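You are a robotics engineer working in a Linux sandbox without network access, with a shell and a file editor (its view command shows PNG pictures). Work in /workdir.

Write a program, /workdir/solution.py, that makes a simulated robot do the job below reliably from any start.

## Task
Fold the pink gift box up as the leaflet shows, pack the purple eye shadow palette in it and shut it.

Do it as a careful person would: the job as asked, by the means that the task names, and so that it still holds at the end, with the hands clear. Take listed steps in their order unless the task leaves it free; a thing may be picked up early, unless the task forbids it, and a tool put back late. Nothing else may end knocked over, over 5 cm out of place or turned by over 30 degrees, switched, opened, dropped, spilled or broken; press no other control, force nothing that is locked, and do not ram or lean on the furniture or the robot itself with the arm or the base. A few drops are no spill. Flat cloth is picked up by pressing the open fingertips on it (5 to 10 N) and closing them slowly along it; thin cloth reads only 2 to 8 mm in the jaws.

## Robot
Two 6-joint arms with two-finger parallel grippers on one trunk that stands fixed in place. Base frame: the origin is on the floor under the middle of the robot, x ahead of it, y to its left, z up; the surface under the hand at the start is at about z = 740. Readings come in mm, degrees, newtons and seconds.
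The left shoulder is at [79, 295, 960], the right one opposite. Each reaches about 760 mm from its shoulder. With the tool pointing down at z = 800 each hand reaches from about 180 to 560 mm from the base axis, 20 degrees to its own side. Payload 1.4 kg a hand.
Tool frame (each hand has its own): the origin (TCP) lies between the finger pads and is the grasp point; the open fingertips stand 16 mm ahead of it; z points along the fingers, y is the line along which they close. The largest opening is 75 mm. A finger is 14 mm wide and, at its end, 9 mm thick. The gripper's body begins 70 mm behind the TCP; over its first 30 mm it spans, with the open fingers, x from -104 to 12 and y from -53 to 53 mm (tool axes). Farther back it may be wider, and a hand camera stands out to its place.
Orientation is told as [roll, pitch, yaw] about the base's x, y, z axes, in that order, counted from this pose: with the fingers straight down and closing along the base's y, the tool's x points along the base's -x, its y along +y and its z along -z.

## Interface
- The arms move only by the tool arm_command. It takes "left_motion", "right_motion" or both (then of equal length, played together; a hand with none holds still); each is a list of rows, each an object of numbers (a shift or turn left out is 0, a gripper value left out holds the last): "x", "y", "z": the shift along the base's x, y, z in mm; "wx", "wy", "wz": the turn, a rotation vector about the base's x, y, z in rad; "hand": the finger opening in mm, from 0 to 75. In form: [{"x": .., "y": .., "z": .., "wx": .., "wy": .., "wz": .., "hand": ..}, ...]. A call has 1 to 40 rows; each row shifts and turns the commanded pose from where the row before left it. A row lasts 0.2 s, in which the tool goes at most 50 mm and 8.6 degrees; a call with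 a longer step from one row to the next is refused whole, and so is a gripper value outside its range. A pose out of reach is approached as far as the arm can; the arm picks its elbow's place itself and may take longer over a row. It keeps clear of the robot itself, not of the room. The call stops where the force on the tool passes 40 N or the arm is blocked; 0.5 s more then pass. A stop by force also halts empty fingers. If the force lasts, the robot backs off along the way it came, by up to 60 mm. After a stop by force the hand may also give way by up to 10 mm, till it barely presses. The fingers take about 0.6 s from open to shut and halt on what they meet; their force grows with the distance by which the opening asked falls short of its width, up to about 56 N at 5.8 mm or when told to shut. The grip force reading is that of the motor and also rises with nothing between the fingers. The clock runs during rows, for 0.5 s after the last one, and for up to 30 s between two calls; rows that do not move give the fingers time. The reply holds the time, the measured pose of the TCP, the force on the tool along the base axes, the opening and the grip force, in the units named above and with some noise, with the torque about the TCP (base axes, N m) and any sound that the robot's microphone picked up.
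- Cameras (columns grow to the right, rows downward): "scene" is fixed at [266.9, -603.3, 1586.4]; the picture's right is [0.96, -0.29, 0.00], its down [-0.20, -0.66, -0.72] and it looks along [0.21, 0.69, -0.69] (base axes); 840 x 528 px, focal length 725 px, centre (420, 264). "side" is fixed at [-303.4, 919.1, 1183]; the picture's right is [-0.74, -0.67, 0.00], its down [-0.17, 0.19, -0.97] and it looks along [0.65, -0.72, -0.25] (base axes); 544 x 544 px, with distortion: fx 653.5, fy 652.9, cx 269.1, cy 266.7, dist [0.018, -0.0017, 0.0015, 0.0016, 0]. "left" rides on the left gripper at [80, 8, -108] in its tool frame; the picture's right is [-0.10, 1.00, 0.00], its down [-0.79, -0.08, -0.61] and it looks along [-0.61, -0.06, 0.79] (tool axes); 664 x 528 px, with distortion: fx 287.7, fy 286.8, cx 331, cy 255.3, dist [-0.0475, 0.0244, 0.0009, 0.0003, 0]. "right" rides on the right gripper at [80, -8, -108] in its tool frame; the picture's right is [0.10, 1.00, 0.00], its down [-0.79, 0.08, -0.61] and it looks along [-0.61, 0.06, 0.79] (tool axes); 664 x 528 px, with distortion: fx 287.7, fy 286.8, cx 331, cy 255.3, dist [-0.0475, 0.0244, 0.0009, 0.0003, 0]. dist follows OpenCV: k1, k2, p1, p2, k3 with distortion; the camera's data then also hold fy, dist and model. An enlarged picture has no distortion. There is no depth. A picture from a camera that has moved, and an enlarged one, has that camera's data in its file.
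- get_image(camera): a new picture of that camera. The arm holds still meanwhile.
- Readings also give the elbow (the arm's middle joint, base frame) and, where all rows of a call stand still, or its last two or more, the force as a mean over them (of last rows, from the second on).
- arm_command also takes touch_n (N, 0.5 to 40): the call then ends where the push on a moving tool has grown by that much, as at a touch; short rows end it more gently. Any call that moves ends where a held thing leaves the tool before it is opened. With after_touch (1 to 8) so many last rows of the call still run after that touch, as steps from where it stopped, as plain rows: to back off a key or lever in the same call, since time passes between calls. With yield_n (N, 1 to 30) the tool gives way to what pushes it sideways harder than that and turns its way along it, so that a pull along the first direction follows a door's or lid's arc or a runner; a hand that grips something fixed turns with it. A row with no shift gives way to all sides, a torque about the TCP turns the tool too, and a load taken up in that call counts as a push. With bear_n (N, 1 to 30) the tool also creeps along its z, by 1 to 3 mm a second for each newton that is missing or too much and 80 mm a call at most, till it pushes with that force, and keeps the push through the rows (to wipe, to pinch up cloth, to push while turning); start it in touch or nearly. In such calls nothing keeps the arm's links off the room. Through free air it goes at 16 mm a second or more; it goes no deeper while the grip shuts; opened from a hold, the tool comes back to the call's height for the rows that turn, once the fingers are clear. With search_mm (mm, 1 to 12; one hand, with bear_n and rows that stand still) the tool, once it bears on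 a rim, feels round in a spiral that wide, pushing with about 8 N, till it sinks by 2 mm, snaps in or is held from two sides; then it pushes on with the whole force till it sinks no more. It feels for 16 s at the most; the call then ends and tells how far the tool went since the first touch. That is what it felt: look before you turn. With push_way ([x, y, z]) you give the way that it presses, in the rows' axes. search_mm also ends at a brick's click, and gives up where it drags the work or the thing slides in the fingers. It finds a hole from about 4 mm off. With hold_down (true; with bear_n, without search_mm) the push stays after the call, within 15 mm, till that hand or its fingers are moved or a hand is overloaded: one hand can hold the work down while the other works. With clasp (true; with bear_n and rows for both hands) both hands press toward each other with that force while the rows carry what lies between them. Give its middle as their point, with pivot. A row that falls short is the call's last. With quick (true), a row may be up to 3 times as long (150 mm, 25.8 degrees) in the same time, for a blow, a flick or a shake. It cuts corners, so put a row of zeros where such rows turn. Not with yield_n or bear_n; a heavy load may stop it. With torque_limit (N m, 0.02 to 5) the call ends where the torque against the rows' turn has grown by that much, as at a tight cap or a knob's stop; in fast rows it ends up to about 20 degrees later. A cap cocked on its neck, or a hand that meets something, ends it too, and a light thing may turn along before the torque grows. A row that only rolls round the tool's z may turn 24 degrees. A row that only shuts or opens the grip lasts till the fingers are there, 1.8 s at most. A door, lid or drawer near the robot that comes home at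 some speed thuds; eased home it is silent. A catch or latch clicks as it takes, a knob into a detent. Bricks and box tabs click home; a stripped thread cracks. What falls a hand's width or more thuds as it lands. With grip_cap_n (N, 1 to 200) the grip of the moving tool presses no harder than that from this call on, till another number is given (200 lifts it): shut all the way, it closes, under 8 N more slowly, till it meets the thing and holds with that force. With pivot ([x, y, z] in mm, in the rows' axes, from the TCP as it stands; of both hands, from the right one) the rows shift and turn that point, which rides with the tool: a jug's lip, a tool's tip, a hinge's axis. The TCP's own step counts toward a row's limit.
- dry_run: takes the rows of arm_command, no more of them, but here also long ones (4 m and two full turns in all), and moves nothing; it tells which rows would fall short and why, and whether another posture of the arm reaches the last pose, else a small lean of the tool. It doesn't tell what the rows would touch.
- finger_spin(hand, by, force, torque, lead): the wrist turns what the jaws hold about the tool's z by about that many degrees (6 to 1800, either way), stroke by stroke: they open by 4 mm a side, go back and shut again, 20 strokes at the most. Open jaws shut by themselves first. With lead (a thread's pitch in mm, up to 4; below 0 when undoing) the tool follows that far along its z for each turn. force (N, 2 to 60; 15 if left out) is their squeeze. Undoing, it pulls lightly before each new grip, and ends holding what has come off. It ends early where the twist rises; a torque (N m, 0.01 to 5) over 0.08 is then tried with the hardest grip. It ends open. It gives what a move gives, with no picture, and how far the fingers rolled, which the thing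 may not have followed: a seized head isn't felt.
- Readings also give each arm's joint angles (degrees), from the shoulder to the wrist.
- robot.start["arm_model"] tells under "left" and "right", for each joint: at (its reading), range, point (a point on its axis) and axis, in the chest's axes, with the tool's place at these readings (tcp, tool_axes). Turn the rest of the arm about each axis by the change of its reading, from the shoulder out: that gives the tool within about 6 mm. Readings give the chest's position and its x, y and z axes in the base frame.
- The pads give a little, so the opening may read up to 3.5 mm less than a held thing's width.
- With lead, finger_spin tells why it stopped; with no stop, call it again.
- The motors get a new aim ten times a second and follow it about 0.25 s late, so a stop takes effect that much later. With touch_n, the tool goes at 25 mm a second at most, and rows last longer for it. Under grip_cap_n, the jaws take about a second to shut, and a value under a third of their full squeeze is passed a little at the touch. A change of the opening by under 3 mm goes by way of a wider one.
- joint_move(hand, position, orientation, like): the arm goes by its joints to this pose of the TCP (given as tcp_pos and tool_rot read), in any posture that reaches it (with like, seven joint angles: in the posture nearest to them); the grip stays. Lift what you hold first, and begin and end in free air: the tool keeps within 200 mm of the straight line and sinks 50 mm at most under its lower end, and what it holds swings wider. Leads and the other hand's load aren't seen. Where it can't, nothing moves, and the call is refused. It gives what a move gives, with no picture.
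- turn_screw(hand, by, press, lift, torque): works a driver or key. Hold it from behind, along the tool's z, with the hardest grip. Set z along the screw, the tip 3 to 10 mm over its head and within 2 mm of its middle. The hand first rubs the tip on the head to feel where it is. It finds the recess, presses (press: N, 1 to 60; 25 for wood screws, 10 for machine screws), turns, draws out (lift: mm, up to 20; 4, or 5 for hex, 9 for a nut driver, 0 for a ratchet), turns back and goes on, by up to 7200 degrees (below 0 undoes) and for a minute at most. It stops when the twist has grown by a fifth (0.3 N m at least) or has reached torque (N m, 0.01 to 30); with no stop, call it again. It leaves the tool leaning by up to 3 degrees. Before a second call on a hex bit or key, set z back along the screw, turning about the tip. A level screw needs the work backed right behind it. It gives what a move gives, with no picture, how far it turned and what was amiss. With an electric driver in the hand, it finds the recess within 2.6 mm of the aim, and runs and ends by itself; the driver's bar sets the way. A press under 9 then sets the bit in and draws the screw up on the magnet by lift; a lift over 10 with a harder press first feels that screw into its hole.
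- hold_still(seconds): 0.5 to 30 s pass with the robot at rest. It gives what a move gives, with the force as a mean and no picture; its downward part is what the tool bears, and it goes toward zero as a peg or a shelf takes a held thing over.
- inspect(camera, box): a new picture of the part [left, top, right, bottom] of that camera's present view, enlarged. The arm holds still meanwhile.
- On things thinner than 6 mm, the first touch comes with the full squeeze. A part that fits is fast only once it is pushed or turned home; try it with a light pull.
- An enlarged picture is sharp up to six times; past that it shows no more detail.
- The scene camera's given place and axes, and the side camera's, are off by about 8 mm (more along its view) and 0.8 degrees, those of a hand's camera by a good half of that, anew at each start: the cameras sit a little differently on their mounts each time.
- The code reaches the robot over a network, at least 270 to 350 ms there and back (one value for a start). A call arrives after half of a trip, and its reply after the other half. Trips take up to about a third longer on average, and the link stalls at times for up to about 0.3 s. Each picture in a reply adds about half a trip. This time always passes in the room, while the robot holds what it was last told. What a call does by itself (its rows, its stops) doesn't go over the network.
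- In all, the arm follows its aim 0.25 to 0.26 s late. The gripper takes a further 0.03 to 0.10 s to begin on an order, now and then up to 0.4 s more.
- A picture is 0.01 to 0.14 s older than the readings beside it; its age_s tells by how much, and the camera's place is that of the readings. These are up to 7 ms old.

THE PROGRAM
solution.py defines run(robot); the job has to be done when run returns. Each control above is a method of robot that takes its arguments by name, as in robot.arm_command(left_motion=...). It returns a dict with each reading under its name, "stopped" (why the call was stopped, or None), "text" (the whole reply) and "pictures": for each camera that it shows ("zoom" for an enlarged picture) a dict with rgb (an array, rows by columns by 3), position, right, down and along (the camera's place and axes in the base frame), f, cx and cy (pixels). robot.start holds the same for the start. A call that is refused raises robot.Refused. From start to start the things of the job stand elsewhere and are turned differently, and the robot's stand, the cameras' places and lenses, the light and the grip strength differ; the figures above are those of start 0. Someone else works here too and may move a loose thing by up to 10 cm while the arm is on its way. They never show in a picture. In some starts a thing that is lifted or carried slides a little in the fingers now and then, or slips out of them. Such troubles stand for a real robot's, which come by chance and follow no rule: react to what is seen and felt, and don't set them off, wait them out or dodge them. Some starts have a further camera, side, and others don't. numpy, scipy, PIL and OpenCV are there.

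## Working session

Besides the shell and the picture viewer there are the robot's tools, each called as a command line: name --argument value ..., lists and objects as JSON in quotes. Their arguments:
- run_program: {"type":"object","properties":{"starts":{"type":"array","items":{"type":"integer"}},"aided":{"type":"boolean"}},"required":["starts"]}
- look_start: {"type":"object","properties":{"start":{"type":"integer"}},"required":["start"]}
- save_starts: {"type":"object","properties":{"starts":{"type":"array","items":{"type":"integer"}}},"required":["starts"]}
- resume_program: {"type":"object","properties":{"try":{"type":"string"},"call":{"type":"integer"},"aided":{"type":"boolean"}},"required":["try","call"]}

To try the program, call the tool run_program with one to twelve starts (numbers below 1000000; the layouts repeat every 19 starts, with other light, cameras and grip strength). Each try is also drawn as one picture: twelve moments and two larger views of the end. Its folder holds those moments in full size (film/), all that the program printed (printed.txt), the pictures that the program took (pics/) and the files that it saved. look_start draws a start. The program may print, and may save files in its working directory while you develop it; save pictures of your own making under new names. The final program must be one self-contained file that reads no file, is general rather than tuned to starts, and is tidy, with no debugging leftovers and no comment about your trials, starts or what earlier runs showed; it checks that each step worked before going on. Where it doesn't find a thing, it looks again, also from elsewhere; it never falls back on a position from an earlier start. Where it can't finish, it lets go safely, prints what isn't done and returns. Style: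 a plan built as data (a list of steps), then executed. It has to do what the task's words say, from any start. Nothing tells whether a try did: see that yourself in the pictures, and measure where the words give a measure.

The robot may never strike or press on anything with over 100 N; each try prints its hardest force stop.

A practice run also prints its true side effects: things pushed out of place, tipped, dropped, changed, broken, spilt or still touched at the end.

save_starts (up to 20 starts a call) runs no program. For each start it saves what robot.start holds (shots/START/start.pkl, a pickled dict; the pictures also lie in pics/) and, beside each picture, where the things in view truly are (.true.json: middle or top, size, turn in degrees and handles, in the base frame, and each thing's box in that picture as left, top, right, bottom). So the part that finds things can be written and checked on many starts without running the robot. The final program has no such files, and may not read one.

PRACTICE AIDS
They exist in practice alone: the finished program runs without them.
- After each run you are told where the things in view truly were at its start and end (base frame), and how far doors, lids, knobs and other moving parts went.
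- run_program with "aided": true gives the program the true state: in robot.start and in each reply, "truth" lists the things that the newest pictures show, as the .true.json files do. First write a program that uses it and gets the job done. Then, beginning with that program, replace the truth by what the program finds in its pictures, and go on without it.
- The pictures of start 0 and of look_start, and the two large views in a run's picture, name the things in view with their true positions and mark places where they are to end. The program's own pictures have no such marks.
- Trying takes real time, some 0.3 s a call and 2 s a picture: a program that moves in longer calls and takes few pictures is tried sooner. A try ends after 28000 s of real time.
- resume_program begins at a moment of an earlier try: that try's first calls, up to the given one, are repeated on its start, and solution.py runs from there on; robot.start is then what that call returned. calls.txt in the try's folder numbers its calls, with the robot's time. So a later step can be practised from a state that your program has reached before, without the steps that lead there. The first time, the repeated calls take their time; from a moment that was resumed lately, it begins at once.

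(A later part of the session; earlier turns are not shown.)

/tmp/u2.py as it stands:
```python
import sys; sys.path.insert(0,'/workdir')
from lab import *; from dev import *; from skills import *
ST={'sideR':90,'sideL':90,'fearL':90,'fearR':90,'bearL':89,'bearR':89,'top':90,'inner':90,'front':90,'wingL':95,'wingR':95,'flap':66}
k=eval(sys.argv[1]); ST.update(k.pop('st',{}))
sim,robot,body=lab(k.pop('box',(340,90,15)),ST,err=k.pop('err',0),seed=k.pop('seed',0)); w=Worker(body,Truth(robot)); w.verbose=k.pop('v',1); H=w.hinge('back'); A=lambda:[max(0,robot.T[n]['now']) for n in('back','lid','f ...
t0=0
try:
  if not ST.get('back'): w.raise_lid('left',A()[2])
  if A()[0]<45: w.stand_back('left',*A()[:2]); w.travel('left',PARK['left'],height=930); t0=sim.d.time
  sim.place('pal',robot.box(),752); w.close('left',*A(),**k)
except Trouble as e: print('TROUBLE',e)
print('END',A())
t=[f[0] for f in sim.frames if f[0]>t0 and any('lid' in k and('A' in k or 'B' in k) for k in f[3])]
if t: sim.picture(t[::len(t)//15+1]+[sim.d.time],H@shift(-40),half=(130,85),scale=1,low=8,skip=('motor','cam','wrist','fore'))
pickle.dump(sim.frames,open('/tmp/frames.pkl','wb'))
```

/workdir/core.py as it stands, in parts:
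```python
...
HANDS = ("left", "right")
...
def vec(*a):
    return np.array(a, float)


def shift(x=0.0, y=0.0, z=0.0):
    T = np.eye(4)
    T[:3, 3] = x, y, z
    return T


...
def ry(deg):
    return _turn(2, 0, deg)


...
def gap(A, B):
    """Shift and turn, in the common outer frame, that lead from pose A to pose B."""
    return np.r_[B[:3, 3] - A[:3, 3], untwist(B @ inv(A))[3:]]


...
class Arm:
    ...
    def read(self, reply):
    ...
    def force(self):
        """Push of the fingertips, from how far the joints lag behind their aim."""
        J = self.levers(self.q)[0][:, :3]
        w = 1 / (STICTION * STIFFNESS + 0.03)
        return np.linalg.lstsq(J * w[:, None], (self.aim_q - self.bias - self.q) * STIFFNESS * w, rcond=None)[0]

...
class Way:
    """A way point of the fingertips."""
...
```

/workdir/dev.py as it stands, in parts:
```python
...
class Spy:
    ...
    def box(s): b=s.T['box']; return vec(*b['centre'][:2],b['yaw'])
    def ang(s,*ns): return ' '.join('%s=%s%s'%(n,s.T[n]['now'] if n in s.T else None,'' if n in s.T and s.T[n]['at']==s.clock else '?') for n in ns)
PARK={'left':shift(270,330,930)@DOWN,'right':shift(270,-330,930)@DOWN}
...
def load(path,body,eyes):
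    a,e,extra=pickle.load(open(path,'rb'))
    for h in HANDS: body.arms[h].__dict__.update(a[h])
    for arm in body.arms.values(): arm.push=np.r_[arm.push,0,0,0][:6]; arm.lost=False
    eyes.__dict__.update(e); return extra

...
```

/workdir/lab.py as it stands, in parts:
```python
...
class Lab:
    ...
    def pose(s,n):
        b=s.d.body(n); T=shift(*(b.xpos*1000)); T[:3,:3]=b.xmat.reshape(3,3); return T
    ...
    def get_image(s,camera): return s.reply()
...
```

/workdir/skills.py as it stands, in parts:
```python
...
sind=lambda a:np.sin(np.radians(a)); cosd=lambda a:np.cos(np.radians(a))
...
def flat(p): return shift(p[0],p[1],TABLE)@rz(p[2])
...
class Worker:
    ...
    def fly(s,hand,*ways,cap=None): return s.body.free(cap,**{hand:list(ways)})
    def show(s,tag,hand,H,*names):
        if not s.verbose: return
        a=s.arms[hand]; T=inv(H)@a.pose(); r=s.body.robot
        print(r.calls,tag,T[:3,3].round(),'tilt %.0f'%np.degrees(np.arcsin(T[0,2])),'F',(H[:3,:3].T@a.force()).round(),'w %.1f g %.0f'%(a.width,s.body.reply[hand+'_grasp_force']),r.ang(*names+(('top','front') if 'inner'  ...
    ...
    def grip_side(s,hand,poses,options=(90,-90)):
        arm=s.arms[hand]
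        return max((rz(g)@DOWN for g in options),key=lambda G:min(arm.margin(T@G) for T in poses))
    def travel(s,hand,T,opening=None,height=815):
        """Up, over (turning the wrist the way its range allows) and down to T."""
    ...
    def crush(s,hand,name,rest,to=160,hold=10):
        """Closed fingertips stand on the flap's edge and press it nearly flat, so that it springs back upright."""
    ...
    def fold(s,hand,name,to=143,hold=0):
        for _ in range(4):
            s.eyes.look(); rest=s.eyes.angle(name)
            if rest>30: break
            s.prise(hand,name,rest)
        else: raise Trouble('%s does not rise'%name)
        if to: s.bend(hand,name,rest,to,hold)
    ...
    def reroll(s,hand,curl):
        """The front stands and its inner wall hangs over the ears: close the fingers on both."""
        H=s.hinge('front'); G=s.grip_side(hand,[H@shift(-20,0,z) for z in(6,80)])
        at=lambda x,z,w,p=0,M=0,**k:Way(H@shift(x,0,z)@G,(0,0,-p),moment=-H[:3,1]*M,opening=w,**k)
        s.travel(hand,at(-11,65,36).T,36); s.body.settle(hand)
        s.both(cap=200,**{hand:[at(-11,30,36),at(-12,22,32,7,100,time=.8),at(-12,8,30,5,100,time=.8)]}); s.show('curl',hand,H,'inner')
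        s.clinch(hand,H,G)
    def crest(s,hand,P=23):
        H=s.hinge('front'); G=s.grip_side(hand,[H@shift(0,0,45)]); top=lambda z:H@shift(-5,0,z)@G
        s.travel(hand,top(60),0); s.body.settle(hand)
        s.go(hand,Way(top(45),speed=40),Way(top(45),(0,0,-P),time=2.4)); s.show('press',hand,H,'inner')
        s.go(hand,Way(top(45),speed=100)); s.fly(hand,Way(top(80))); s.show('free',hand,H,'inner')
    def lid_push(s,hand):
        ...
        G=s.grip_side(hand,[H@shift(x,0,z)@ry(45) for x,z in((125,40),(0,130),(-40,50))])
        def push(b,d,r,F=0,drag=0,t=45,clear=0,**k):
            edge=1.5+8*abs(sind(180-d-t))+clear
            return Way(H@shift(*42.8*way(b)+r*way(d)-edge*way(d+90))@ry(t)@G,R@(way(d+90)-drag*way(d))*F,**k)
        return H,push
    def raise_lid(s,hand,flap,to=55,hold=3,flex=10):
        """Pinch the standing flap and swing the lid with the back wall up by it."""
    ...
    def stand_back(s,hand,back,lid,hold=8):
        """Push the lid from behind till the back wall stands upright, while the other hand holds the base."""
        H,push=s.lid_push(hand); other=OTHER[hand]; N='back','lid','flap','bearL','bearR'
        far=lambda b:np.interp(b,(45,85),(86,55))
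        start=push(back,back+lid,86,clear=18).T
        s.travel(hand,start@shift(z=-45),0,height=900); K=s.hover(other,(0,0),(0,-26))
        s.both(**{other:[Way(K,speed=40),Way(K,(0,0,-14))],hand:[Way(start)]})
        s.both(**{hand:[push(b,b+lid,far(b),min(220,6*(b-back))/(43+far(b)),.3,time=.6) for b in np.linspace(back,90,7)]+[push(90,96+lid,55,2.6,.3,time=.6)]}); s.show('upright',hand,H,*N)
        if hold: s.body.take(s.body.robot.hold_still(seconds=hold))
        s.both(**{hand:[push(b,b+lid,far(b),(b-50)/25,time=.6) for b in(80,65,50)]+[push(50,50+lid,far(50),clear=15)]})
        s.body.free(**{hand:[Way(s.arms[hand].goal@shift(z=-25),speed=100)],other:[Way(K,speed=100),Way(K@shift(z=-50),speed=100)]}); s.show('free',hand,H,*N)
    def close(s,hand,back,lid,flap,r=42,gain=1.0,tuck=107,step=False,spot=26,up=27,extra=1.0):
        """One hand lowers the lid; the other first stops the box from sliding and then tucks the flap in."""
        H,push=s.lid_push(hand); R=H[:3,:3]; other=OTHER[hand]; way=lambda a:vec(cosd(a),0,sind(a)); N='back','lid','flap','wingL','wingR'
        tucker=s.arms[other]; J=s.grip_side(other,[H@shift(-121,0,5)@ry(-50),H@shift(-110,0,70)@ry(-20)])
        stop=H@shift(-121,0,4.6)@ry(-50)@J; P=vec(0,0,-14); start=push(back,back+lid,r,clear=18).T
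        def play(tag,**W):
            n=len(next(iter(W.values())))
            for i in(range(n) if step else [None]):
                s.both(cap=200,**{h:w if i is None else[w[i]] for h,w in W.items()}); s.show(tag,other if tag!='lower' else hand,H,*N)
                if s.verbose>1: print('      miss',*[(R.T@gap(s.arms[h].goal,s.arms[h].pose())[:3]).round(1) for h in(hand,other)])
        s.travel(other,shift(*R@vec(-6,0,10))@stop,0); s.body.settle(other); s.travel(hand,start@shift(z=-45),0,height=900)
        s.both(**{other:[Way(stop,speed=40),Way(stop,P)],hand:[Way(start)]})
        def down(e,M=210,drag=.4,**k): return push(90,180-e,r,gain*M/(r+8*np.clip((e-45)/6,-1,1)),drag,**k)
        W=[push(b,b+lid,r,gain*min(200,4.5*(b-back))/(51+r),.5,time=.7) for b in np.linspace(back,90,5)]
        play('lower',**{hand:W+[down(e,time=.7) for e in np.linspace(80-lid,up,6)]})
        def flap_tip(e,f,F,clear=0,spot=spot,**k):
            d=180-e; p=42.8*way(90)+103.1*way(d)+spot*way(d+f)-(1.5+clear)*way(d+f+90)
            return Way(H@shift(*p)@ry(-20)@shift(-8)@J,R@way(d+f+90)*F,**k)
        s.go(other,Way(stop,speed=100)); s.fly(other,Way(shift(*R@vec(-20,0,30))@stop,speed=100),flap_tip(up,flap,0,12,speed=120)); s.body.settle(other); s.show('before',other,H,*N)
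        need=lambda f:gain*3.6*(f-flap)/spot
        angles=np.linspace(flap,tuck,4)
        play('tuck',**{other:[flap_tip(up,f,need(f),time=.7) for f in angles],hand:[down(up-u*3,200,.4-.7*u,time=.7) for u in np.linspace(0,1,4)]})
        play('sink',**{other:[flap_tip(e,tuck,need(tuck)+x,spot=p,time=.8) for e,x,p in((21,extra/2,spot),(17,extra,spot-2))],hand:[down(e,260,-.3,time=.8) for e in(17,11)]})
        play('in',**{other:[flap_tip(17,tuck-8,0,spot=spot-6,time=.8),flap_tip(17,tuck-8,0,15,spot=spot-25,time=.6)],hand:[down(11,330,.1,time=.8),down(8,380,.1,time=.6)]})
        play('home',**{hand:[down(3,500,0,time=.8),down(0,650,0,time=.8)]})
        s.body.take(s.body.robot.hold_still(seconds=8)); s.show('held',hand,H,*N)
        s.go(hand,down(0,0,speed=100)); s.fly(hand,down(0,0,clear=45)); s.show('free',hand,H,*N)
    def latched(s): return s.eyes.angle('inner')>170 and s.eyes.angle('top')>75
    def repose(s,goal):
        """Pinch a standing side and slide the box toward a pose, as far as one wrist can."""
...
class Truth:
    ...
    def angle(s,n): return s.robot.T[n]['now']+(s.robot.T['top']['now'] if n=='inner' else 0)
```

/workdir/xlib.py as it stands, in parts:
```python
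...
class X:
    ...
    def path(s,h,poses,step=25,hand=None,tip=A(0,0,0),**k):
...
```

```bash
cd /workdir && python3 - <<'E'
s=open('skills.py').read()
s=s.replace("""        def push(b,d,r,F=0,drag=0,t=45,clear=0,**k):
            edge=1.5+8*abs(sind(180-d-t))+clear
            return Way(H@shift(*42.8*way(b)+r*way(d)-edge*way(d+90))@ry(t)@G,R@(way(d+90)-drag*way(d))*F,**k)""",
"""        def push(b,d,r,F=0,drag=0,clear=0,**k):
            t=np.interp(180-d,(0,15,35,80),(2,12,12,45))
            return Way(H@shift(*42.8*way(b)+r*way(d)-(1.5+clear)*way(d+90))@ry(t)@shift(8)@G,R@(way(d+90)-drag*way(d))*F,**k)""")
s=s.replace("def close(s,hand,back,lid,flap,r=42,","def close(s,hand,back,lid,flap,r=40,lean=28,")
s=s.replace("gain*M/(r+8*np.clip((e-45)/6,-1,1)),drag","gain*M/r,drag").replace("(51+r),.5","(43+r),.5").replace("def down(e,M=210,","def down(e,M=225,")
s=s.replace("H@shift(-110,0,70)@ry(-20)","H@shift(-110,0,70)@ry(-lean)").replace("@ry(-20)@shift(-8)@J","@ry(-lean)@shift(-8)@J").replace("far=lambda b:np.interp(b,(45,85),(86,55))","far=lambda b:np.interp(b,(45,85),(90,60))").replace("push(back,back+lid,86,clear=18)","push(back,back+lid,90,clear=18)")
open('skills.py','w').write(s)
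E
python3 /tmp/u2.py "dict(step=True,v=2,st=dict(back=50))"
```

```text
7 lower [61. -0. 56.] tilt -45 F [-1. -0. -1.] w 0.0 g 0 back=49.6 lid=-0.1 flap=66.0 wingL=95.0 wingR=95.0 [340.  90.  15.]
      miss [ 0.  -0.2  0.2] [-0.9  2.8 -1.7]
8 lower [49. -0. 64.] tilt -45 F [-1. -0. -0.] w 0.0 g 0 back=56.3 lid=0.8 flap=66.1 wingL=95.0 wingR=95.0 [340.  89.  15.]
      miss [-0.1 -0.1 -0.1] [-0.9  2.8 -1.7]
9 lower [36.  0. 71.] tilt -45 F [-2. -0. -1.] w 0.0 g 0 back=64.2 lid=1.8 flap=66.1 wingL=95.0 wingR=95.0 [341.  87.  15.]
      miss [-0.1  0.   0. ] [-0.9  2.8 -1.7]
10 lower [22.  0. 75.] tilt -45 F [-2. -0. -1.] w 0.0 g 0 back=74.3 lid=3.0 flap=66.1 wingL=95.0 wingR=95.0 [341.  87.  15.]
      miss [ 0.4  0.1 -0.6] [-0.9  2.8 -1.7]
11 lower [ 8.  0. 76.] tilt -45 F [-3. -0. -1.] w 0.0 g 0 back=83.9 lid=4.2 flap=66.1 wingL=95.0 wingR=95.0 [341.  87.  15.]
      miss [ 0.8  0.1 -0.8] [-0.9  2.8 -1.7]
12 lower [-2. -0. 77.] tilt -45 F [-3. -0. -2.] w 0.0 g 0 back=90.3 lid=4.7 flap=66.1 wingL=95.0 wingR=95.0 [341.  87.  15.]
      miss [-2.  -0.1  0.2] [-1.   2.8 -1.7]
13 lower [-5. -0. 75.] tilt -37 F [-5.  0. -4.] w 0.0 g 0 back=90.6 lid=10.1 flap=66.1 wingL=95.0 wingR=95.0 [341.  86.  15.]
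      miss [ 1.6 -0.3 -1. ] [-1.   2.8 -1.8]
14 lower [-3. -0. 70.] tilt -27 F [-6.  1. -6.] w 0.0 g 0 back=90.6 lid=10.1 flap=66.1 wingL=95.0 wingR=95.0 [341.  86.  15.]
      miss [ 9.2 -0.2 -3.9] [-1.2  2.7 -1.8]
15 lower [ 1.  1. 61.] tilt -17 F [-6.  1. -4.] w 0.0 g 0 back=90.6 lid=5.3 flap=66.1 wingL=95.0 wingR=95.0 [341.  86.  15.]
      miss [ 18.8   1.1 -10.1] [-1.2  2.7 -1.8]
   NOTE 16 ['HIT flap-lbody 0.6']
16 lower [ 1.  2. 57.] tilt -8 F [-5.  1. -5.] w 0.0 g 0 back=90.6 lid=7.4 flap=71.1 wingL=95.0 wingR=95.0 [341.  86.  15.]
      miss [23.7  1.9 -9.1] [-1.3  2.7 -1.8]
17 lower [ 0.  2. 57.] tilt -6 F [-5.  1. -8.] w 0.0 g 0 back=90.6 lid=9.7 flap=73.7 wingL=95.0 wingR=95.0 [341.  86.  15.]
      miss [27.2  2.1 -3.8] [-1.3  2.7 -1.8]
22 before [-127.   -1.   82.] tilt 28 F [ 0.  0. -0.] w 0.0 g 0 back=90.6 lid=7.7 flap=72.7 wingL=95.0 wingR=95.0 [346.  71.  17.]
23 tuck [-120.    0.   71.] tilt 28 F [ 0. -0. -1.] w 0.0 g 0 back=90.6 lid=7.7 flap=72.4 wingL=95.0 wingR=95.0 [347.  70.  17.]
      miss [10.8  1.  -4.6] [0.  0.4 0.3]
24 tuck [-112.    1.   65.] tilt 28 F [ 0. -0. -0.] w 0.0 g 0 back=90.5 lid=5.6 flap=73.2 wingL=95.0 wingR=95.0 [350.  63.  17.]
      miss [ 4.6 -0.2 -3.8] [ 3.9  1.  -1.5]
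25 tuck [-99.   2.  64.] tilt 30 F [ 0. -0. -0.] w 0.0 g 0 back=87.2 lid=6.0 flap=73.8 wingL=95.0 wingR=95.0 [353.  52.  16.]
      miss [-3.2 -1.2 -2.9] [12.2  1.8  0.9]
26 tuck [-81.   1.  69.] tilt 32 F [ 0. -0. -0.] w 0.0 g 0 back=83.1 lid=5.5 flap=74.8 wingL=95.0 wingR=95.0 [357.  41.  16.]
      miss [-10.2  -2.4  -0.7] [23.4  1.   8.1]
27 sink [-79.  -1.  63.] tilt 33 F [ 0. -0. -0.] w 0.0 g 0 back=84.2 lid=4.0 flap=77.4 wingL=95.0 wingR=95.0 [357.  40.  16.]
      miss [-10.2  -2.3   2.9] [27.7 -0.9 12.6]
28 sink [-77.  -2.  61.] tilt 34 F [ 0. -0. -0.] w 0.0 g 0 back=86.6 lid=3.9 flap=77.3 wingL=95.0 wingR=95.0 [357.  40.  16.]
      miss [-11.8  -2.5   6.9] [30.6 -1.8 15.8]
29 in [-110.   -1.   50.] tilt 28 F [-0.  0.  0.] w 0.0 g 0 back=83.6 lid=7.6 flap=77.2 wingL=95.0 wingR=95.0 [357.  40.  16.]
      miss [-9.8 -2.6  6.7] [ 0.4 -1.3  0.4]
30 in [-122.   -1.   71.] tilt 28 F [-0.  0.  1.] w 0.0 g 0 back=84.4 lid=8.4 flap=77.1 wingL=95.0 wingR=95.0 [357.  40.  16.]
      miss [-10.5  -2.8   8.6] [-0.3 -0.6  0.1]
31 home [-122.   -1.   71.] tilt 28 F [-0.  0.  1.] w 0.0 g 0 back=88.8 lid=6.9 flap=76.8 wingL=95.0 wingR=95.0 [357.  40.  16.]
      miss [-14.2  -3.   11.9] [-0.3 -0.5  0.1]
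32 home [-122.   -1.   71.] tilt 28 F [-0.  0.  1.] w 0.0 g 0 back=90.4 lid=7.1 flap=76.3 wingL=95.0 wingR=95.0 [357.  39.  16.]
      miss [-16.2  -3.4  13.7] [-0.3 -0.5  0.1]
33 held [-49.  -4.  57.] tilt -6 F [  0.  -0. -23.] w 0.0 g 0 back=90.6 lid=8.5 flap=74.9 wingL=95.0 wingR=95.0 [358.  39.  16.]
35 free [-31.  -0.  89.] tilt -2 F [-0.  0.  1.] w 0.0 g 0 back=69.1 lid=2.9 flap=69.7 wingL=95.0 wingR=95.0 [361.  21.  15.]
END [np.float64(69.1), np.float64(2.9), np.float64(69.7)]
```

```bash
cd /workdir && python3 - <<'E'
s=open('skills.py').read()
s=s.replace("def close(s,hand,back,lid,flap,r=40,","def close(s,hand,back,lid,flap,r=65,near=36,")
s=s.replace("def down(e,M=225,drag=.4,**k): return push(90,180-e,r,gain*M/r,drag,**k)","def down(e,M=225,drag=.4,r=near,**k): return push(90,180-e,r,gain*M/r,drag,**k)")
s=s.replace("W+[down(e,time=.7) for e in np.linspace(80-lid,up,6)]}","W+[down(e,M,.35,r,time=.7) for e,M in zip(np.linspace(80-lid,up,6),(270,270,240,225,225,225))]+[down(up,210,.55,p,time=.7) for p in np.linspace(r,near,3)[1:]]+[down(up,210)]}")
s=s.replace("np.interp(180-d,(0,15,35,80),(2,12,12,45))","np.interp(180-d,(0,15,35,85),(2,12,12,45))")
open('skills.py','w').write(s)
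E
python3 /tmp/u2.py "dict(step=True,v=2,st=dict(back=50))" | sed 's/wingL.*wingR=[0-9.]*//' | paste - - | cut -c1-170
```

```text
7 lower [78. -0. 75.] tilt -45 F [-1. -0. -1.] w 0.0 g 0 back=49.4 lid=-0.1 flap=66.0  [340.  90.  15.]	      miss [-0.1 -0.2  0.3] [-0.9  2.8 -1.7]
8 lower [62. -0. 86.] tilt -45 F [-1. -0. -0.] w 0.0 g 0 back=57.2 lid=1.1 flap=66.1  [340.  90.  15.]	      miss [ 0.  -0.1 -0.1] [-0.9  2.8 -1.7]
9 lower [45.  0. 95.] tilt -45 F [-1. -0. -1.] w 0.0 g 0 back=64.5 lid=2.3 flap=66.1  [341.  87.  15.]	      miss [-0.1  0.1  0.1] [-0.9  2.8 -1.7]
10 lower [ 27.   0. 100.] tilt -45 F [-2. -0. -1.] w 0.0 g 0 back=74.5 lid=3.9 flap=66.1  [341.  87.  15.]	      miss [ 0.2  0.2 -0.3] [-0.9  2.8 -1.7]
11 lower [  7.   0. 102.] tilt -45 F [-2. -0. -1.] w 0.0 g 0 back=83.9 lid=5.3 flap=66.1  [341.  87.  15.]	      miss [ 0.2  0.2 -0. ] [-0.9  2.8 -1.7]
12 lower [ -7.  -0. 103.] tilt -42 F [-2.  0. -1.] w 0.0 g 0 back=90.6 lid=6.7 flap=66.1  [341.  87.  15.]	      miss [-3.1 -0.3  0.9] [-0.9  2.8 -1.7]
13 lower [-16.  -1. 101.] tilt -35 F [-4.  0. -4.] w 0.0 g 0 back=90.6 lid=15.0 flap=66.1  [341.  87.  15.]	      miss [-0.8 -0.7  1.8] [-1.   2.8 -1.7]
14 lower [-26.  -1.  96.] tilt -28 F [-3.  0. -4.] w 0.0 g 0 back=90.6 lid=26.6 flap=66.1  [341.  87.  15.]	      miss [-0.5 -0.6  0.5] [-1.   2.7 -1.7]
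15 lower [-36.  -1.  90.] tilt -21 F [-2.  0. -4.] w 0.0 g 0 back=90.6 lid=37.8 flap=66.1  [341.  87.  15.]	      miss [-0.9 -0.5  0.6] [-1.   2.7 -1.7]
16 lower [-44.  -1.  82.] tilt -14 F [-1.  0. -4.] w 0.0 g 0 back=90.6 lid=49.2 flap=66.1  [341.  87.  15.]	      miss [-1.5 -0.5  0.5] [-1.   2.7 -1.7]
17 lower [-51.  -0.  73.] tilt -12 F [-1.  0. -4.] w 0.0 g 0 back=90.6 lid=59.9 flap=66.1  [341.  87.  15.]	      miss [-1.3 -0.4  1. ] [-1.   2.7 -1.7]
18 lower [-38.  -1.  66.] tilt -12 F [ 0. -0. -5.] w 0.0 g 1 back=90.6 lid=59.3 flap=66.1  [341.  87.  15.]	      miss [-1.5 -0.9  0.9] [-1.   2.7 -1.7]
19 lower [-27.  -1.  60.] tilt -13 F [ 1. -0. -7.] w 0.0 g 1 back=87.5 lid=63.6 flap=66.1  [341.  87.  15.]	      miss [-3.  -1.   1.3] [-1.   2.7 -1.7]
20 lower [-27.  -1.  60.] tilt -13 F [-0. -0. -6.] w 0.0 g 1 back=89.2 lid=61.2 flap=66.1  [341.  87.  15.]	      miss [-3.9 -1.   1.5] [-1.   2.7 -1.7]
22 before [-127.   -0.   80.] tilt 28 F [-0.  0.  1.] w 0.0 g 0 back=84.9 lid=61.2 flap=65.9  [343.  81.  15.]	23 tuck [-120.    1.   71.] tilt 28 F [ 0. -0. -1.] w 0.0 g
      miss [-1.7 -1.4  1.6] [-0.2  1.  -0. ]	24 tuck [-114.    1.   65.] tilt 28 F [ 1. -0. -1.] w 0.0 g 0 back=81.2 lid=58.2 flap=71.2  [345.  73.  15.]
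      miss [-1.2 -1.6  1.6] [ 1.9  1.1 -1.2]	25 tuck [-108.    1.   61.] tilt 28 F [ 3. -0. -1.] w 0.0 g 0 back=80.3 lid=59.0 flap=82.2  [345.  73.  15.]
      miss [-0.5 -1.5  2. ] [ 2.3  0.9 -1.5]	26 tuck [-99.   1.  62.] tilt 29 F [ 5. -0. -1.] w 0.0 g 0 back=78.0 lid=58.0 flap=94.1  [345.  73.  15.]
      miss [ 2.7 -1.3  3.1] [5.8 0.9 1.7]	27 sink [-97.   1.  58.] tilt 30 F [ 5. -0. -2.] w 0.0 g 0 back=78.5 lid=58.8 flap=102.7  [345.  72.  15.]
      miss [ 3.5 -1.2  6.8] [9.9 0.8 7.6]	28 sink [-96.   1.  55.] tilt 31 F [ 5. -0. -2.] w 0.0 g 0 back=79.4 lid=59.3 flap=107.4  [345.  72.  15.]
      miss [ 3.6 -1.1  9.8] [11.2  0.6  9.6]	29 in [-112.    0.   54.] tilt 28 F [ 1. -0. -2.] w 0.0 g 0 back=81.8 lid=60.8 flap=84.8  [346.  72.  15.]
      miss [ 1.  -1.1  8.4] [-1.8  0.   4.8]	30 in [-125.   -1.   68.] tilt 27 F [0. 0. 1.] w 0.0 g 0 back=83.1 lid=61.5 flap=60.9  [346.  72.  15.]
      miss [ 0.4 -1.2  9.1] [-3.2 -0.5 -3. ]	31 home [-130.   -1.   65.] tilt 26 F [1. 0. 2.] w 0.0 g 0 back=84.2 lid=63.0 flap=56.4  [346.  72.  15.]
      miss [-0.1 -1.4 10.6] [-8.3 -1.2 -5. ]	32 home [-133.   -2.   64.] tilt 26 F [2. 0. 2.] w 0.0 g 0 back=84.4 lid=64.2 flap=56.5  [347.  72.  15.]
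      miss [ 0.1 -2.  11.3] [-10.8  -1.9  -6.1]	33 held [-26.  -2.  54.] tilt -2 F [ -2.   1. -25.] w 0.0 g 0 back=84.4 lid=64.0 flap=58.7  [347.  72.  15.]
35 free [-27.  -1.  89.] tilt -2 F [-0.  0.  1.] w 0.0 g 0 back=56.5 lid=40.1 flap=66.1  [353.  38.  15.]	END [np.float64(56.5), np.float64(40.1), np.float64(66.1)]
```

```bash
cd /workdir && python3 - <<'E'
s=open('skills.py').read()
s=s.replace("W+[down(e,M,.35,r,time=.7) for e,M in zip(np.linspace(80-lid,up,6),(270,270,240,225,225,225))]+[down(up,210,.55,p,time=.7) for p in np.linspace(r,near,3)[1:]]+[down(up,210)]}","W+[down(e,M,g,p,time=.7) for e,M,g,p in((78-lid,270,.35,r),(66-lid/2,260,.4,r),(55,240,.55,(r+near)/2),(45,230,.5,near),(35,220,.25,near),(up,220,.2,near))]}")
s=s.replace("down(up-u*3,200,.4-.7*u,time=.7)","down(up-u*3,210,.2-.55*u,time=.7)").replace("near=36,","near=38,").replace("up=27,","up=26,")
s=s.replace("""s.show(tag,other if tag!='lower' else hand,H,*N)
                if s.verbose>1: print('      miss',*[(R.T@gap(s.arms[h].goal,s.arms[h].pose())[:3]).round(1) for h in(hand,other)])""","""rb=s.body.robot
                if s.verbose: print(rb.calls,tag,*[(R.T@gap(s.arms[h].goal,s.arms[h].pose())[:3]).round()[::2] for h in(hand,other)],*[(R.T@s.arms[h].force()).round(1)[::2] for h in(hand,other)],[rb.T[n]['now'] for n in N[:3]],(R.T@(flat(rb.box())-B0)[:3,3]).round()[:2])""")
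s=s.replace("tucker=s.arms[other]; J=s.grip_side(other,[H@shift(-121","B0=flat(s.body.robot.box()); J=s.grip_side(other,[H@shift(-121")
open('skills.py','w').write(s)
E
python3 /tmp/u2.py "dict(step=True,v=2,st=dict(back=50))" | sed 's/np.float64//g' | cut -c1-170
cat > solution.py <<'E'
import sys; sys.path.insert(0,'/workdir')
from dev import *
@session
def run(robot,body,eyes):
  tr=Truth(robot,eyes.off,-3.5); w=Worker(body,tr)
  park=lambda h:w.travel(h,PARK[h],height=900); see=lambda:robot.get_image(camera='scene'); A=lambda:[max(0,robot.T[n]['now']) for n in('back','lid','flap')]
  for h in HANDS: w.fly(h,Way(shift(z=10)@body.arms[h].goal))
  park('left'); see()
  for _ in range(2):
    if not w.latched(): w.reroll('right',0); see()
  w.crest('right'); park('right'); see()
  w.repose(vec(340,90,15)); park('left'); park('right')
  for n in('wingL','wingR'):
    w.fold('left',n,to=135); see(); w.crush('left',n,tr.angle(n),to=153,hold=8); park('left')
  w.fold('left','flap',to=115,hold=5); park('left'); see(); print('FLAP',robot.calls)
  w.raise_lid('left',tr.angle('flap')); see()
  if A()[0]>18 and A()[1]<8:
    w.stand_back('left',*A()[:2]); park('left'); park('right'); see(); print('STOOD',robot.calls)
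    w.close('left',*A(),step=True)
  park('right'); park('left'); see(); print(robot.calls,robot.box(),robot.ang('back','lid','flap','wingL','wingR','bearL','bearR','sideL','sideR','top'))
E
```

```text
7 lower [-0.  0.] [-1. -2.] [-0.8 -0.7] [  0.6 -14.1] [(49.4), (-0.1), (66.0)] [-0.  0.]
8 lower [ 0. -0.] [-1. -2.] [-1.  -0.5] [  0.6 -14.1] [(57.2), (1.1), (66.1)] [-0.  0.]
9 lower [-0.  0.] [-1. -2.] [-1.5 -0.7] [  0.6 -14.1] [(64.5), (2.3), (66.1)] [-3.  0.]
10 lower [ 0. -0.] [-1. -2.] [-1.9 -0.8] [  0.6 -14.1] [(74.5), (3.9), (66.1)] [-3.  0.]
11 lower [ 0. -0.] [-1. -2.] [-2.3 -1.2] [  0.6 -14.1] [(83.9), (5.3), (66.1)] [-4.  0.]
12 lower [-3.  1.] [-1. -2.] [-2.2 -1.6] [  0.6 -14.1] [(90.6), (8.4), (66.1)] [-3. -0.]
13 lower [-0.  0.] [-1. -2.] [-3.3 -3.7] [  0.6 -14.1] [(90.6), (18.9), (66.1)] [-4. -0.]
14 lower [ 2. -1.] [-1. -2.] [-3.1 -5.2] [  0.6 -14.1] [(90.6), (27.5), (66.1)] [-4.  0.]
15 lower [ 7. -2.] [-1. -2.] [-3.9 -7.8] [  0.7 -14.1] [(90.6), (29.0), (66.1)] [-4.  0.]
16 lower [8. 0.] [-1. -2.] [-4.  -7.5] [  0.7 -14.1] [(90.6), (37.8), (66.1)] [-4.  0.]
17 lower [7. 1.] [-1. -2.] [-3.6 -8.6] [  0.7 -14.1] [(90.6), (49.5), (66.1)] [-4.  0.]
   NOTE 19 ['HIT flap-lbody 0.3']
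22 before [-128.   -1.   80.] tilt 28 F [ 0.  0. -0.] w 0.0 g 0 back=60.8 lid=33.0 flap=70.8 wingL=95.0 wingR=95.0 [353.  39.  15.]
23 tuck [-0. -6.] [-0.  0.] [-0.6 -2.1] [ 0.4 -0.6] [(60.6), (33.1), (70.8)] [-53.   1.]
24 tuck [-1. -5.] [ 4. -2.] [-1.5 -2.2] [ 0.5 -0.2] [(61.4), (32.0), (71.0)] [-53.   1.]
25 tuck [-5. -4.] [12.  1.] [-1.4 -1.6] [ 0.5 -0.2] [(61.3), (30.9), (69.2)] [-59.   1.]
26 tuck [-11.  -3.] [24.  9.] [-1.3 -1. ] [ 0.5 -0.1] [(59.8), (29.9), (68.2)] [-66.   0.]
27 sink [-9. -1.] [28. 13.] [-2.1 -4.1] [ 0.1 -0.3] [(58.7), (30.9), (73.4)] [-67.   0.]
28 sink [-8.  1.] [31. 16.] [-2.  -5.7] [ 0.2 -0.4] [(56.9), (35.3), (76.7)] [-67.   0.]
29 in [-3. -3.] [0. 0.] [ 0.1 -6.8] [-0.4  0.1] [(49.2), (44.3), (76.7)] [-67.   0.]
30 in [-1. -4.] [-0.  0.] [ 0.1 -8.5] [-0.4  0.7] [(44.9), (51.3), (76.7)] [-67.   0.]
31 home [ 4. -8.] [-0.  0.] [-0.5 -9.4] [-0.4  0.7] [(43.9), (68.6), (76.6)] [-65.   0.]
32 home [ 5. -8.] [-0.  0.] [  0.1 -13.8] [-0.4  0.7] [(43.2), (72.4), (76.6)] [-65.   0.]
33 held [-24.  -1.  34.] tilt -1 F [  0.   1. -12.] w 0.0 g 0 back=36.8 lid=77.1 flap=76.9 wingL=96.7 wingR=96.7 [357.  26.  15.]
35 free [-31.  -0.  89.] tilt -2 F [ 0. -0.  1.] w 0.0 g 0 back=52.9 lid=44.2 flap=66.1 wingL=95.0 wingR=95.0 [357.  25.  15.]
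END [(52.9), (44.2), (66.1)]
```

resume_program --try "038_start7" --call 221 --aided true

```text
start 7: the program ran to its end; ended at 795 s after 76 calls; force stops 3, the hardest at 40 N; side effects: none; picture: runs/040_start7/film.png
truly, at the start (base frame, mm): pink gift box middle [373.0, 186.0, 741.0], turned -96.0 degrees; purple eye shadow palette middle [352.0, -36.0, 749.0], turned 166.0 degrees; pink gift box inside top [374.0, 186.0, 743.0], turned -96.0 degrees; pink gift box right front ear middle [283.0, 97.0, 741.0], turned to -0.0 degrees (shut 90.0, open 0.0); pink gift box right side middle [363.0, 88.0, 741.0], turned to -0.0 degrees (shut 90.0, open 0.0); pink gift box left front ear middle [303.0, 292.0, 741.0], turned to -0.0 degrees (shut 90.0, open 0.0); pink gift box front wall middle [295.0, 194.0, 741.0], turned to -0.0 degrees (shut 90.0, open 0.0); pink gift box wall top middle [270.0, 197.0, 741.0], turned to -0.0 degrees (shut 90.0, open 0.0); pink gift box left side middle [383.0, 284.0, 741.0], turned to -0.0 degrees (shut 90.0, open 0.0); pink gift box inner wall middle [246.0, 199.0, 741.0], turned to 0.0 degrees (shut 90.0, open 0.0); pink gift box right back ear middle [440.0, 81.0, 741.0], turned to 0.0 degrees (shut 90.0, open 0.0); pink gift box left back ear middle [460.0, 275.0, 741.0], turned to 0.0 degrees (shut 90.0, open 0.0); pink gift box back wall middle [451.0, 178.0, 741.0], turned to -0.0 degrees (shut 90.0, open 0.0); pink gift box right lid wing middle [517.0, 83.0, 741.0], turned to 0.0 degrees (shut 90.0, open 0.0); pink gift box left lid wing middle [535.0, 257.0, 741.0], turned to 0.0 degrees (shut 90.0, open 0.0); folded lilac t-shirt middle [369.0, -284.0, 769.0], turned -89.0 degrees
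truly, at the end (base frame, mm): pink gift box middle [368.0, 86.0, 742.0], turned 10.0 degrees; purple eye shadow palette middle [511.0, -93.0, 756.0], turned 127.0 degrees; pink gift box inside top [368.0, 88.0, 743.0], turned 10.0 degrees; pink gift box left lid wing middle [261.0, 223.0, 754.0], turned to 55.4 degrees (shut 90.0, open 0.0); pink gift box lid middle [341.0, 235.0, 741.0], turned to 0.0 degrees (shut 90.0, open 0.0); pink gift box left back ear middle [305.0, 135.0, 763.0], turned to 75.3 degrees (shut 90.0, open 0.0); pink gift box lid flap middle [329.0, 303.0, 742.0], turned to 0.7 degrees (shut 90.0, open 0.0); pink gift box back wall middle [354.0, 163.0, 742.0], turned to -0.1 degrees (shut 90.0, open 0.0); pink gift box left side middle [293.0, 73.0, 763.0], turned to 89.4 degrees (shut 90.0, open 0.0); pink gift box right back ear middle [410.0, 154.0, 763.0], turned to 75.6 degrees (shut 90.0, open 0.0); pink gift box right lid wing middle [427.0, 253.0, 742.0], turned to 0.5 degrees (shut 90.0, open 0.0); folded lilac t-shirt middle [368.0, -284.0, 769.0], turned -89.0 degrees; pink gift box inner wall middle [377.0, 38.0, 763.0], turned to 90.0 degrees (shut 90.0, open 0.0); pink gift box wall top middle [378.0, 34.0, 785.0], turned to 89.0 degrees (shut 90.0, open 0.0); folded lilac t-shirt middle [386.0, -279.0, 749.0], turned -91.0 degrees; pink gift box right side middle [444.0, 100.0, 763.0], turned to 89.0 degrees (shut 90.0, open 0.0)
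truly, parts that move: pink gift box right front ear turns from 90 (shut) to 0 (open) degrees: -0 at the start, -0 to -0 on the way, -0 at the end; pink gift box right side turns from 90 (shut) to 0 (open) degrees: -0 at the start, -0 to 89.4 on the way, 89 at the end; pink gift box left front ear turns from 90 (shut) to 0 (open) degrees: -0 at the start, -0 to 89.6 on the way, 89.5 at the end; pink gift box front wall turns from 90 (shut) to 0 (open) degrees: -0 at the start, -0 to 90 on the way, 89.3 at the end; pink gift box wall top turns from 90 (shut) to 0 (open) degrees: -0 at the start, -0 to 89.1 on the way, 89 at the end; pink gift box left side turns from 90 (shut) to 0 (open) degrees: -0 at the start, -0 to 89.4 on the way, 89.4 at the end; pink gift box inner wall turns from 90 (shut) to 0 (open) degrees: 0 at the start, 0 to 110.3 on the way, 90 at the end; pink gift box right back ear turns from 90 (shut) to 0 (open) degrees: 0 at the start, 0 to 75.9 on the way, 75.6 at the end
89.4 sR=89.1 [345.  81.  14.]
   NOTE 270 ["stopped in row 15 (left hand): the arm was blocked (arm near the robot's body); the commanded pose is now the measured one"]
   NOTE 271 ["left hand out of reach, approached as far as the arm can: row 4 (row 4: the arm would meet the robot's body; short by 5.0 mm and 0.0 degrees)"]
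   NOTE 272 ["left hand out of reach, approached as far as the arm can: row 1 (row 1: the arm would meet the robot's body; short by 13.0 mm and 1.0 degrees)"]
273 shut [6. 5. 2.] tilt -1 F [ -4.   1. -34.] w 15.0 g 7 wingL=-0.0 [346.  82.  14.]
   NOTE 274 ["left hand out of reach, approached as far as the arm can: row 2 (row 2: the arm would meet the robot's body; short by 9.0 mm and 0.0 degrees)"]
274 roll [11.  7.  2.] tilt -2 F [0. 0. 0.] w 0.0 g 5 wingL=-0.1 [346.  82.  14.]
276 free [11. 14. 43.] tilt -2 F [0. 0. 2.] w 74.8 g 0 wingL=-0.1 [342.  79.  15.]
   NOTE 279 ['stopped in row 3 (left hand): the force on the tool passed its limit at 40 N (the readings are from after the stop); the commanded pose is now the mea']
   NOTE 280 ['stopped in row 9 (left hand): the arm was blocked (hand on something outside); the commanded pose is now the measured one']
280 shut [6. 3. 2.] tilt -2 F [0. 0. 0.] w 52.8 g 0 wingL=0.6 [341.  79.  14.]
281 roll [-13.   2.   7.] tilt 14 F [ -0.   3. -18.] w 14.8 g 0 wingL=0.2 [356.  79.  13.]
   NOTE 283 ["left hand out of reach, approached as far as the arm can: row 4 (row 4: the arm would meet the robot's body; short by 3.0 mm and 1.0 degrees)"]
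283 free [-1. -2. 54.] tilt 3 F [0. 0. 0.] w 74.5 g 0 wingL=0.7 [375.  86.  10.]
   NOTE 286 ['stopped in row 1 (left hand): the force on the tool passed its limit at 40 N (the readings are from after the stop); the commanded pose is now the mea']
287 shut [ 6. -2.  0.] tilt -2 F [ -3.   1. -27.] w 58.0 g 11 wingL=0.8 [372.  86.  10.]
288 roll [ 5. -4. 11.] tilt 18 F [ -2.   2. -19.] w 55.0 g 10 wingL=34.7 [372.  86.  10.]
290 free [24. -0. 53.] tilt 1 F [-0.  0. -0.] w 74.8 g 0 wingL=12.6 [372.  86.  10.]
   NOTE 293 ['stopped in row 2 (left hand): the force on the tool passed its limit at 40 N (the readings are from after the stop); the commanded pose is now the mea']
294 shut [ 6.  0. -0.] tilt -2 F [ -3.   1. -29.] w 60.6 g 11 wingL=12.6 [368.  86.  11.]
295 roll [-7. -2. 18.] tilt 36 F [ -3.   1. -17.] w 34.1 g 0 wingL=103.4 [368.  86.  11.]
297 free [22.  2. 52.] tilt 0 F [-0.  0. -0.] w 74.5 g 0 wingL=55.4 [368.  86.  10.]
TROUBLE wingL does not rise
```

```bash
cd /workdir && head -30 runs/040_start7/printed.txt | cut -c1-200; python3 - <<'E'
import pickle
L=pickle.load(open('runs/040_start7/log.pkl','rb'))
for k in list(range(269,274))+list(range(277,281))+list(range(284,288))+list(range(291,295)):
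    n,r=L[k]
    if n=='arm_command': print(k,r['clock'],r['left_tcp_pos'],r['left_ft_force'],r['left_grip_width'],r['left_joint angles'],(r['stopped'] or '')[:60])
E
```

```text
replay differs right [ 0.1  0.1 -0.9  0.9 -0.  -0.5]
230 curl [-3. -5.  3.] tilt 2 F [-0.  0. -4.] w 29.9 g 0 inner=103.7 top=70.5 front=89.2 
231 clinch [-8. -2.  3.] tilt -0 F [0. 0. 2.] w 19.7 g 1 inner=94.9 sL=89.3 top=71.1 front=88.5 [369.  92. -13.]
232 clinch [-7. -2.  4.] tilt -1 F [1. 1. 2.] w 12.8 g 0 inner=104.4 sL=89.3 top=71.0 front=89.4 [370.  95. -13.]
233 clinch [-6. -1.  6.] tilt -1 F [1. 0. 1.] w 13.9 g 6 inner=101.3 sL=89.2 top=71.6 front=89.2 [370.  92. -13.]
234 clinch [-7. -2.  6.] tilt -1 F [1. 0. 2.] w 13.2 g 2 inner=103.3 sL=89.1 top=71.1 front=89.3 [370.  93. -13.]
235 clinch [-5. -2.  6.] tilt -1 F [1. 0. 1.] w 8.9 g 15 inner=110.3 sL=89.0 top=69.7 front=90.0 [369.  94. -13.]
236 clinch [-7. -1.  7.] tilt -1 F [0. 0. 1.] w 12.8 g 0 inner=104.2 sL=89.0 top=74.5 front=89.6 [370.  94. -13.]
238 free [-5. -2. 74.] tilt -0 F [1. 0. 3.] w 23.6 g 0 inner=104.1 sL=89.0 top=74.6 front=89.6 [370.  94. -13.]
244 curl [-3. -4.  4.] tilt 2 F [-0.  0. -4.] w 29.5 g 0 inner=103.6 top=75.2 front=89.5 
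245 clinch [-7. -2.  4.] tilt 0 F [0. 0. 1.] w 20.5 g 0 inner=103.3 sL=88.9 top=75.5 front=89.5 [370.  93. -13.]
246 clinch [-6. -2.  4.] tilt -0 F [0. 0. 2.] w 13.5 g 0 inner=103.1 sL=88.9 top=75.7 front=89.6 [371.  96. -13.]
247 clinch [-5. -3.  4.] tilt -0 F [1. 1. 2.] w 9.7 g 3 inner=103.1 sL=88.9 top=77.0 front=89.6 [370.  95. -13.]
248 clinch [-7. -2.  7.] tilt -1 F [0. 0. 1.] w 13.7 g 0 inner=101.8 sL=88.9 top=77.0 front=89.5 [371.  95. -13.]
   NOTE 249 ['stopped in row 3 (right hand): the held thing left the tool; the commanded pose is now the measured one']
249 clinch [-7. -2.  7.] tilt -1 F [0. 0. 0.] w 9.6 g 1 inner=101.1 sL=88.9 top=78.5 front=89.6 [371.  96. -13.]
250 clinch [-4.  0.  6.] tilt 0 F [0. 0. 0.] w 13.0 g 0 inner=100.2 sL=88.9 top=78.7 front=89.5 [371.  95. -13.]
252 free [-4.  1. 75.] tilt 0 F [0. 0. 1.] w 24.2 g 0 inner=100.2 sL=88.9 top=78.7 front=89.4 [371.  95. -13.]
   NOTE 258 ['heard: click, click']
258 press [-8. -3. 46.] tilt -1 F [  1.   0. -23.] w 0.0 g 40 inner=90.4 top=88.7 front=89.5 [371.  95. -13.]
260 free [-6. -2. 80.] tilt -0 F [0. 0. 1.] w 0.0 g 40 inner=90.0 top=89.1 front=89.3 [371.  95. -13.]
267 posed [-89. -51.  68.] tilt 1 F [-0. -0.  1.] w 39.4 g 0 sL=89.4 sR=89.1 [345.  81.  14.]
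   NOTE 270 ["stopped in row 15 (left hand): the arm was blocked (arm near the robot's body); the commanded pose is now the measured one"]
   NOTE 271 ["left hand out of reach, approached as far as the arm can: row 4 (row 4: the arm would meet the robot's body; short by 5.0 mm and 0.0 degrees)"]
   NOTE 272 ["left hand out of reach, approached as far as the arm can: row 1 (row 1: the arm would meet the robot's body; short by 13.0 mm and 1.0 degrees)"]
273 shut [6. 5. 2.] tilt -1 F [ -4.   1. -34.] w 15.0 g 7 wingL=-0.0 [346.  82.  14.]
   NOTE 274 ["left hand out of reach, approached as far as the arm can: row 2 (row 2: the arm would meet the robot's body; short by 9.0 mm and 0.0 degrees)"]
274 roll [11.  7.  2.] tilt -2 F [0. 0. 0.] w 0.0 g 5 wingL=-0.1 [346.  82.  14.]
276 free [11. 14. 43.] tilt -2 F [0. 0. 2.] w 74.8 g 0 wingL=-0.1 [342.  79.  15.]
   NOTE 279 ['stopped in row 3 (left hand): the force on the tool passed its limit at 40 N (the readings are from after the stop); the commanded pose is now the mea']
269 729.0 [281.6, 324.1, 952.4] [0.5, 0.2, 0.9] 39.4 [-5.9, -4.3, 0.0, 114.5, 66.1, 88.7, -6.9] 
270 732.7 [230.8, 214.2, 840.1] [-1.0, -0.2, -0.4] 74.6 [34.8, -6.3, 0.0, 143.7, 37.2, 90.0, -38.2] stopped in row 15 (left hand): the arm was blocked (arm near
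271 734.5 [227.9, 214.5, 823.9] [0.2, 0.6, 0.3] 74.6 [35.3, -3.8, 0.0, 146.2, 32.6, 90.0, -38.2] 
272 736.2 [227.7, 215.2, 822.7] [1.1, -1.3, -0.7] 56.8 [35.3, -3.5, 0.0, 146.2, 32.4, 90.2, -38.4] 
273 739.2 [222.9, 205.9, 757.5] [-1.9, -1.3, 29.7] 15.0 [36.9, 11.9, 0.0, 151.6, 11.9, 88.2, -39.1] 
277 744.9 [218.7, 204.9, 765.3] [3.9, 1.9, 4.0] 74.7 [39.5, 9.4, 0.0, 152.0, 13.7, 90.8, -35.2] 
278 747.6 [217.1, 203.8, 755.8] [6.9, 1.6, 25.3] 73.7 [39.2, 12.5, 0.0, 151.8, 11.7, 89.8, -35.7] 
279 749.0 [219.4, 205.5, 758.4] [1.3, -0.1, 0.3] 67.4 [38.8, 12.1, 0.0, 151.3, 12.7, 90.1, -36.2] stopped in row 3 (left hand): the force on the tool passed i
280 751.6 [216.1, 205.4, 758.0] [0.9, -1.1, 0.5] 52.8 [39.0, 11.2, 0.0, 152.5, 11.7, 89.7, -35.7] stopped in row 9 (left hand): the arm was blocked (hand on s
284 762.9 [263.6, 227.6, 767.3] [-1.1, -0.4, 1.1] 74.5 [29.1, 12.5, 0.0, 147.2, 15.0, 90.6, -51.0] 
285 765.8 [261.2, 225.3, 755.8] [2.1, 0.2, 22.3] 74.5 [28.9, 16.0, 0.0, 146.7, 13.4, 89.2, -51.2] 
286 766.9 [263.3, 228.0, 758.2] [0.2, 0.0, 0.4] 71.2 [28.9, 15.6, 0.0, 146.3, 14.1, 90.3, -51.3] stopped in row 1 (left hand): the force on the tool passed i
287 769.8 [263.4, 226.4, 755.3] [-0.9, 0.0, 27.9] 58.0 [28.5, 16.0, 0.0, 146.8, 12.8, 89.3, -51.3] 
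291 779.0 [260.5, 224.9, 770.8] [-1.0, -1.7, 2.8] 74.8 [29.5, 11.4, 0.0, 147.2, 16.2, 89.9, -50.4] 
292 781.9 [258.9, 223.3, 756.0] [3.2, 0.7, 22.2] 74.6 [29.4, 15.4, 0.0, 147.3, 12.8, 88.9, -50.9] 
293 783.1 [259.9, 226.1, 758.5] [0.0, -0.4, 0.8] 69.2 [29.4, 15.0, 0.0, 147.2, 13.7, 89.9, -50.7] stopped in row 2 (left hand): the force on the tool passed i
294 786.1 [260.5, 224.1, 755.5] [-6.9, -1.8, 29.2] 60.6 [29.0, 15.7, 0.0, 147.2, 12.6, 88.9, -50.8] 
```

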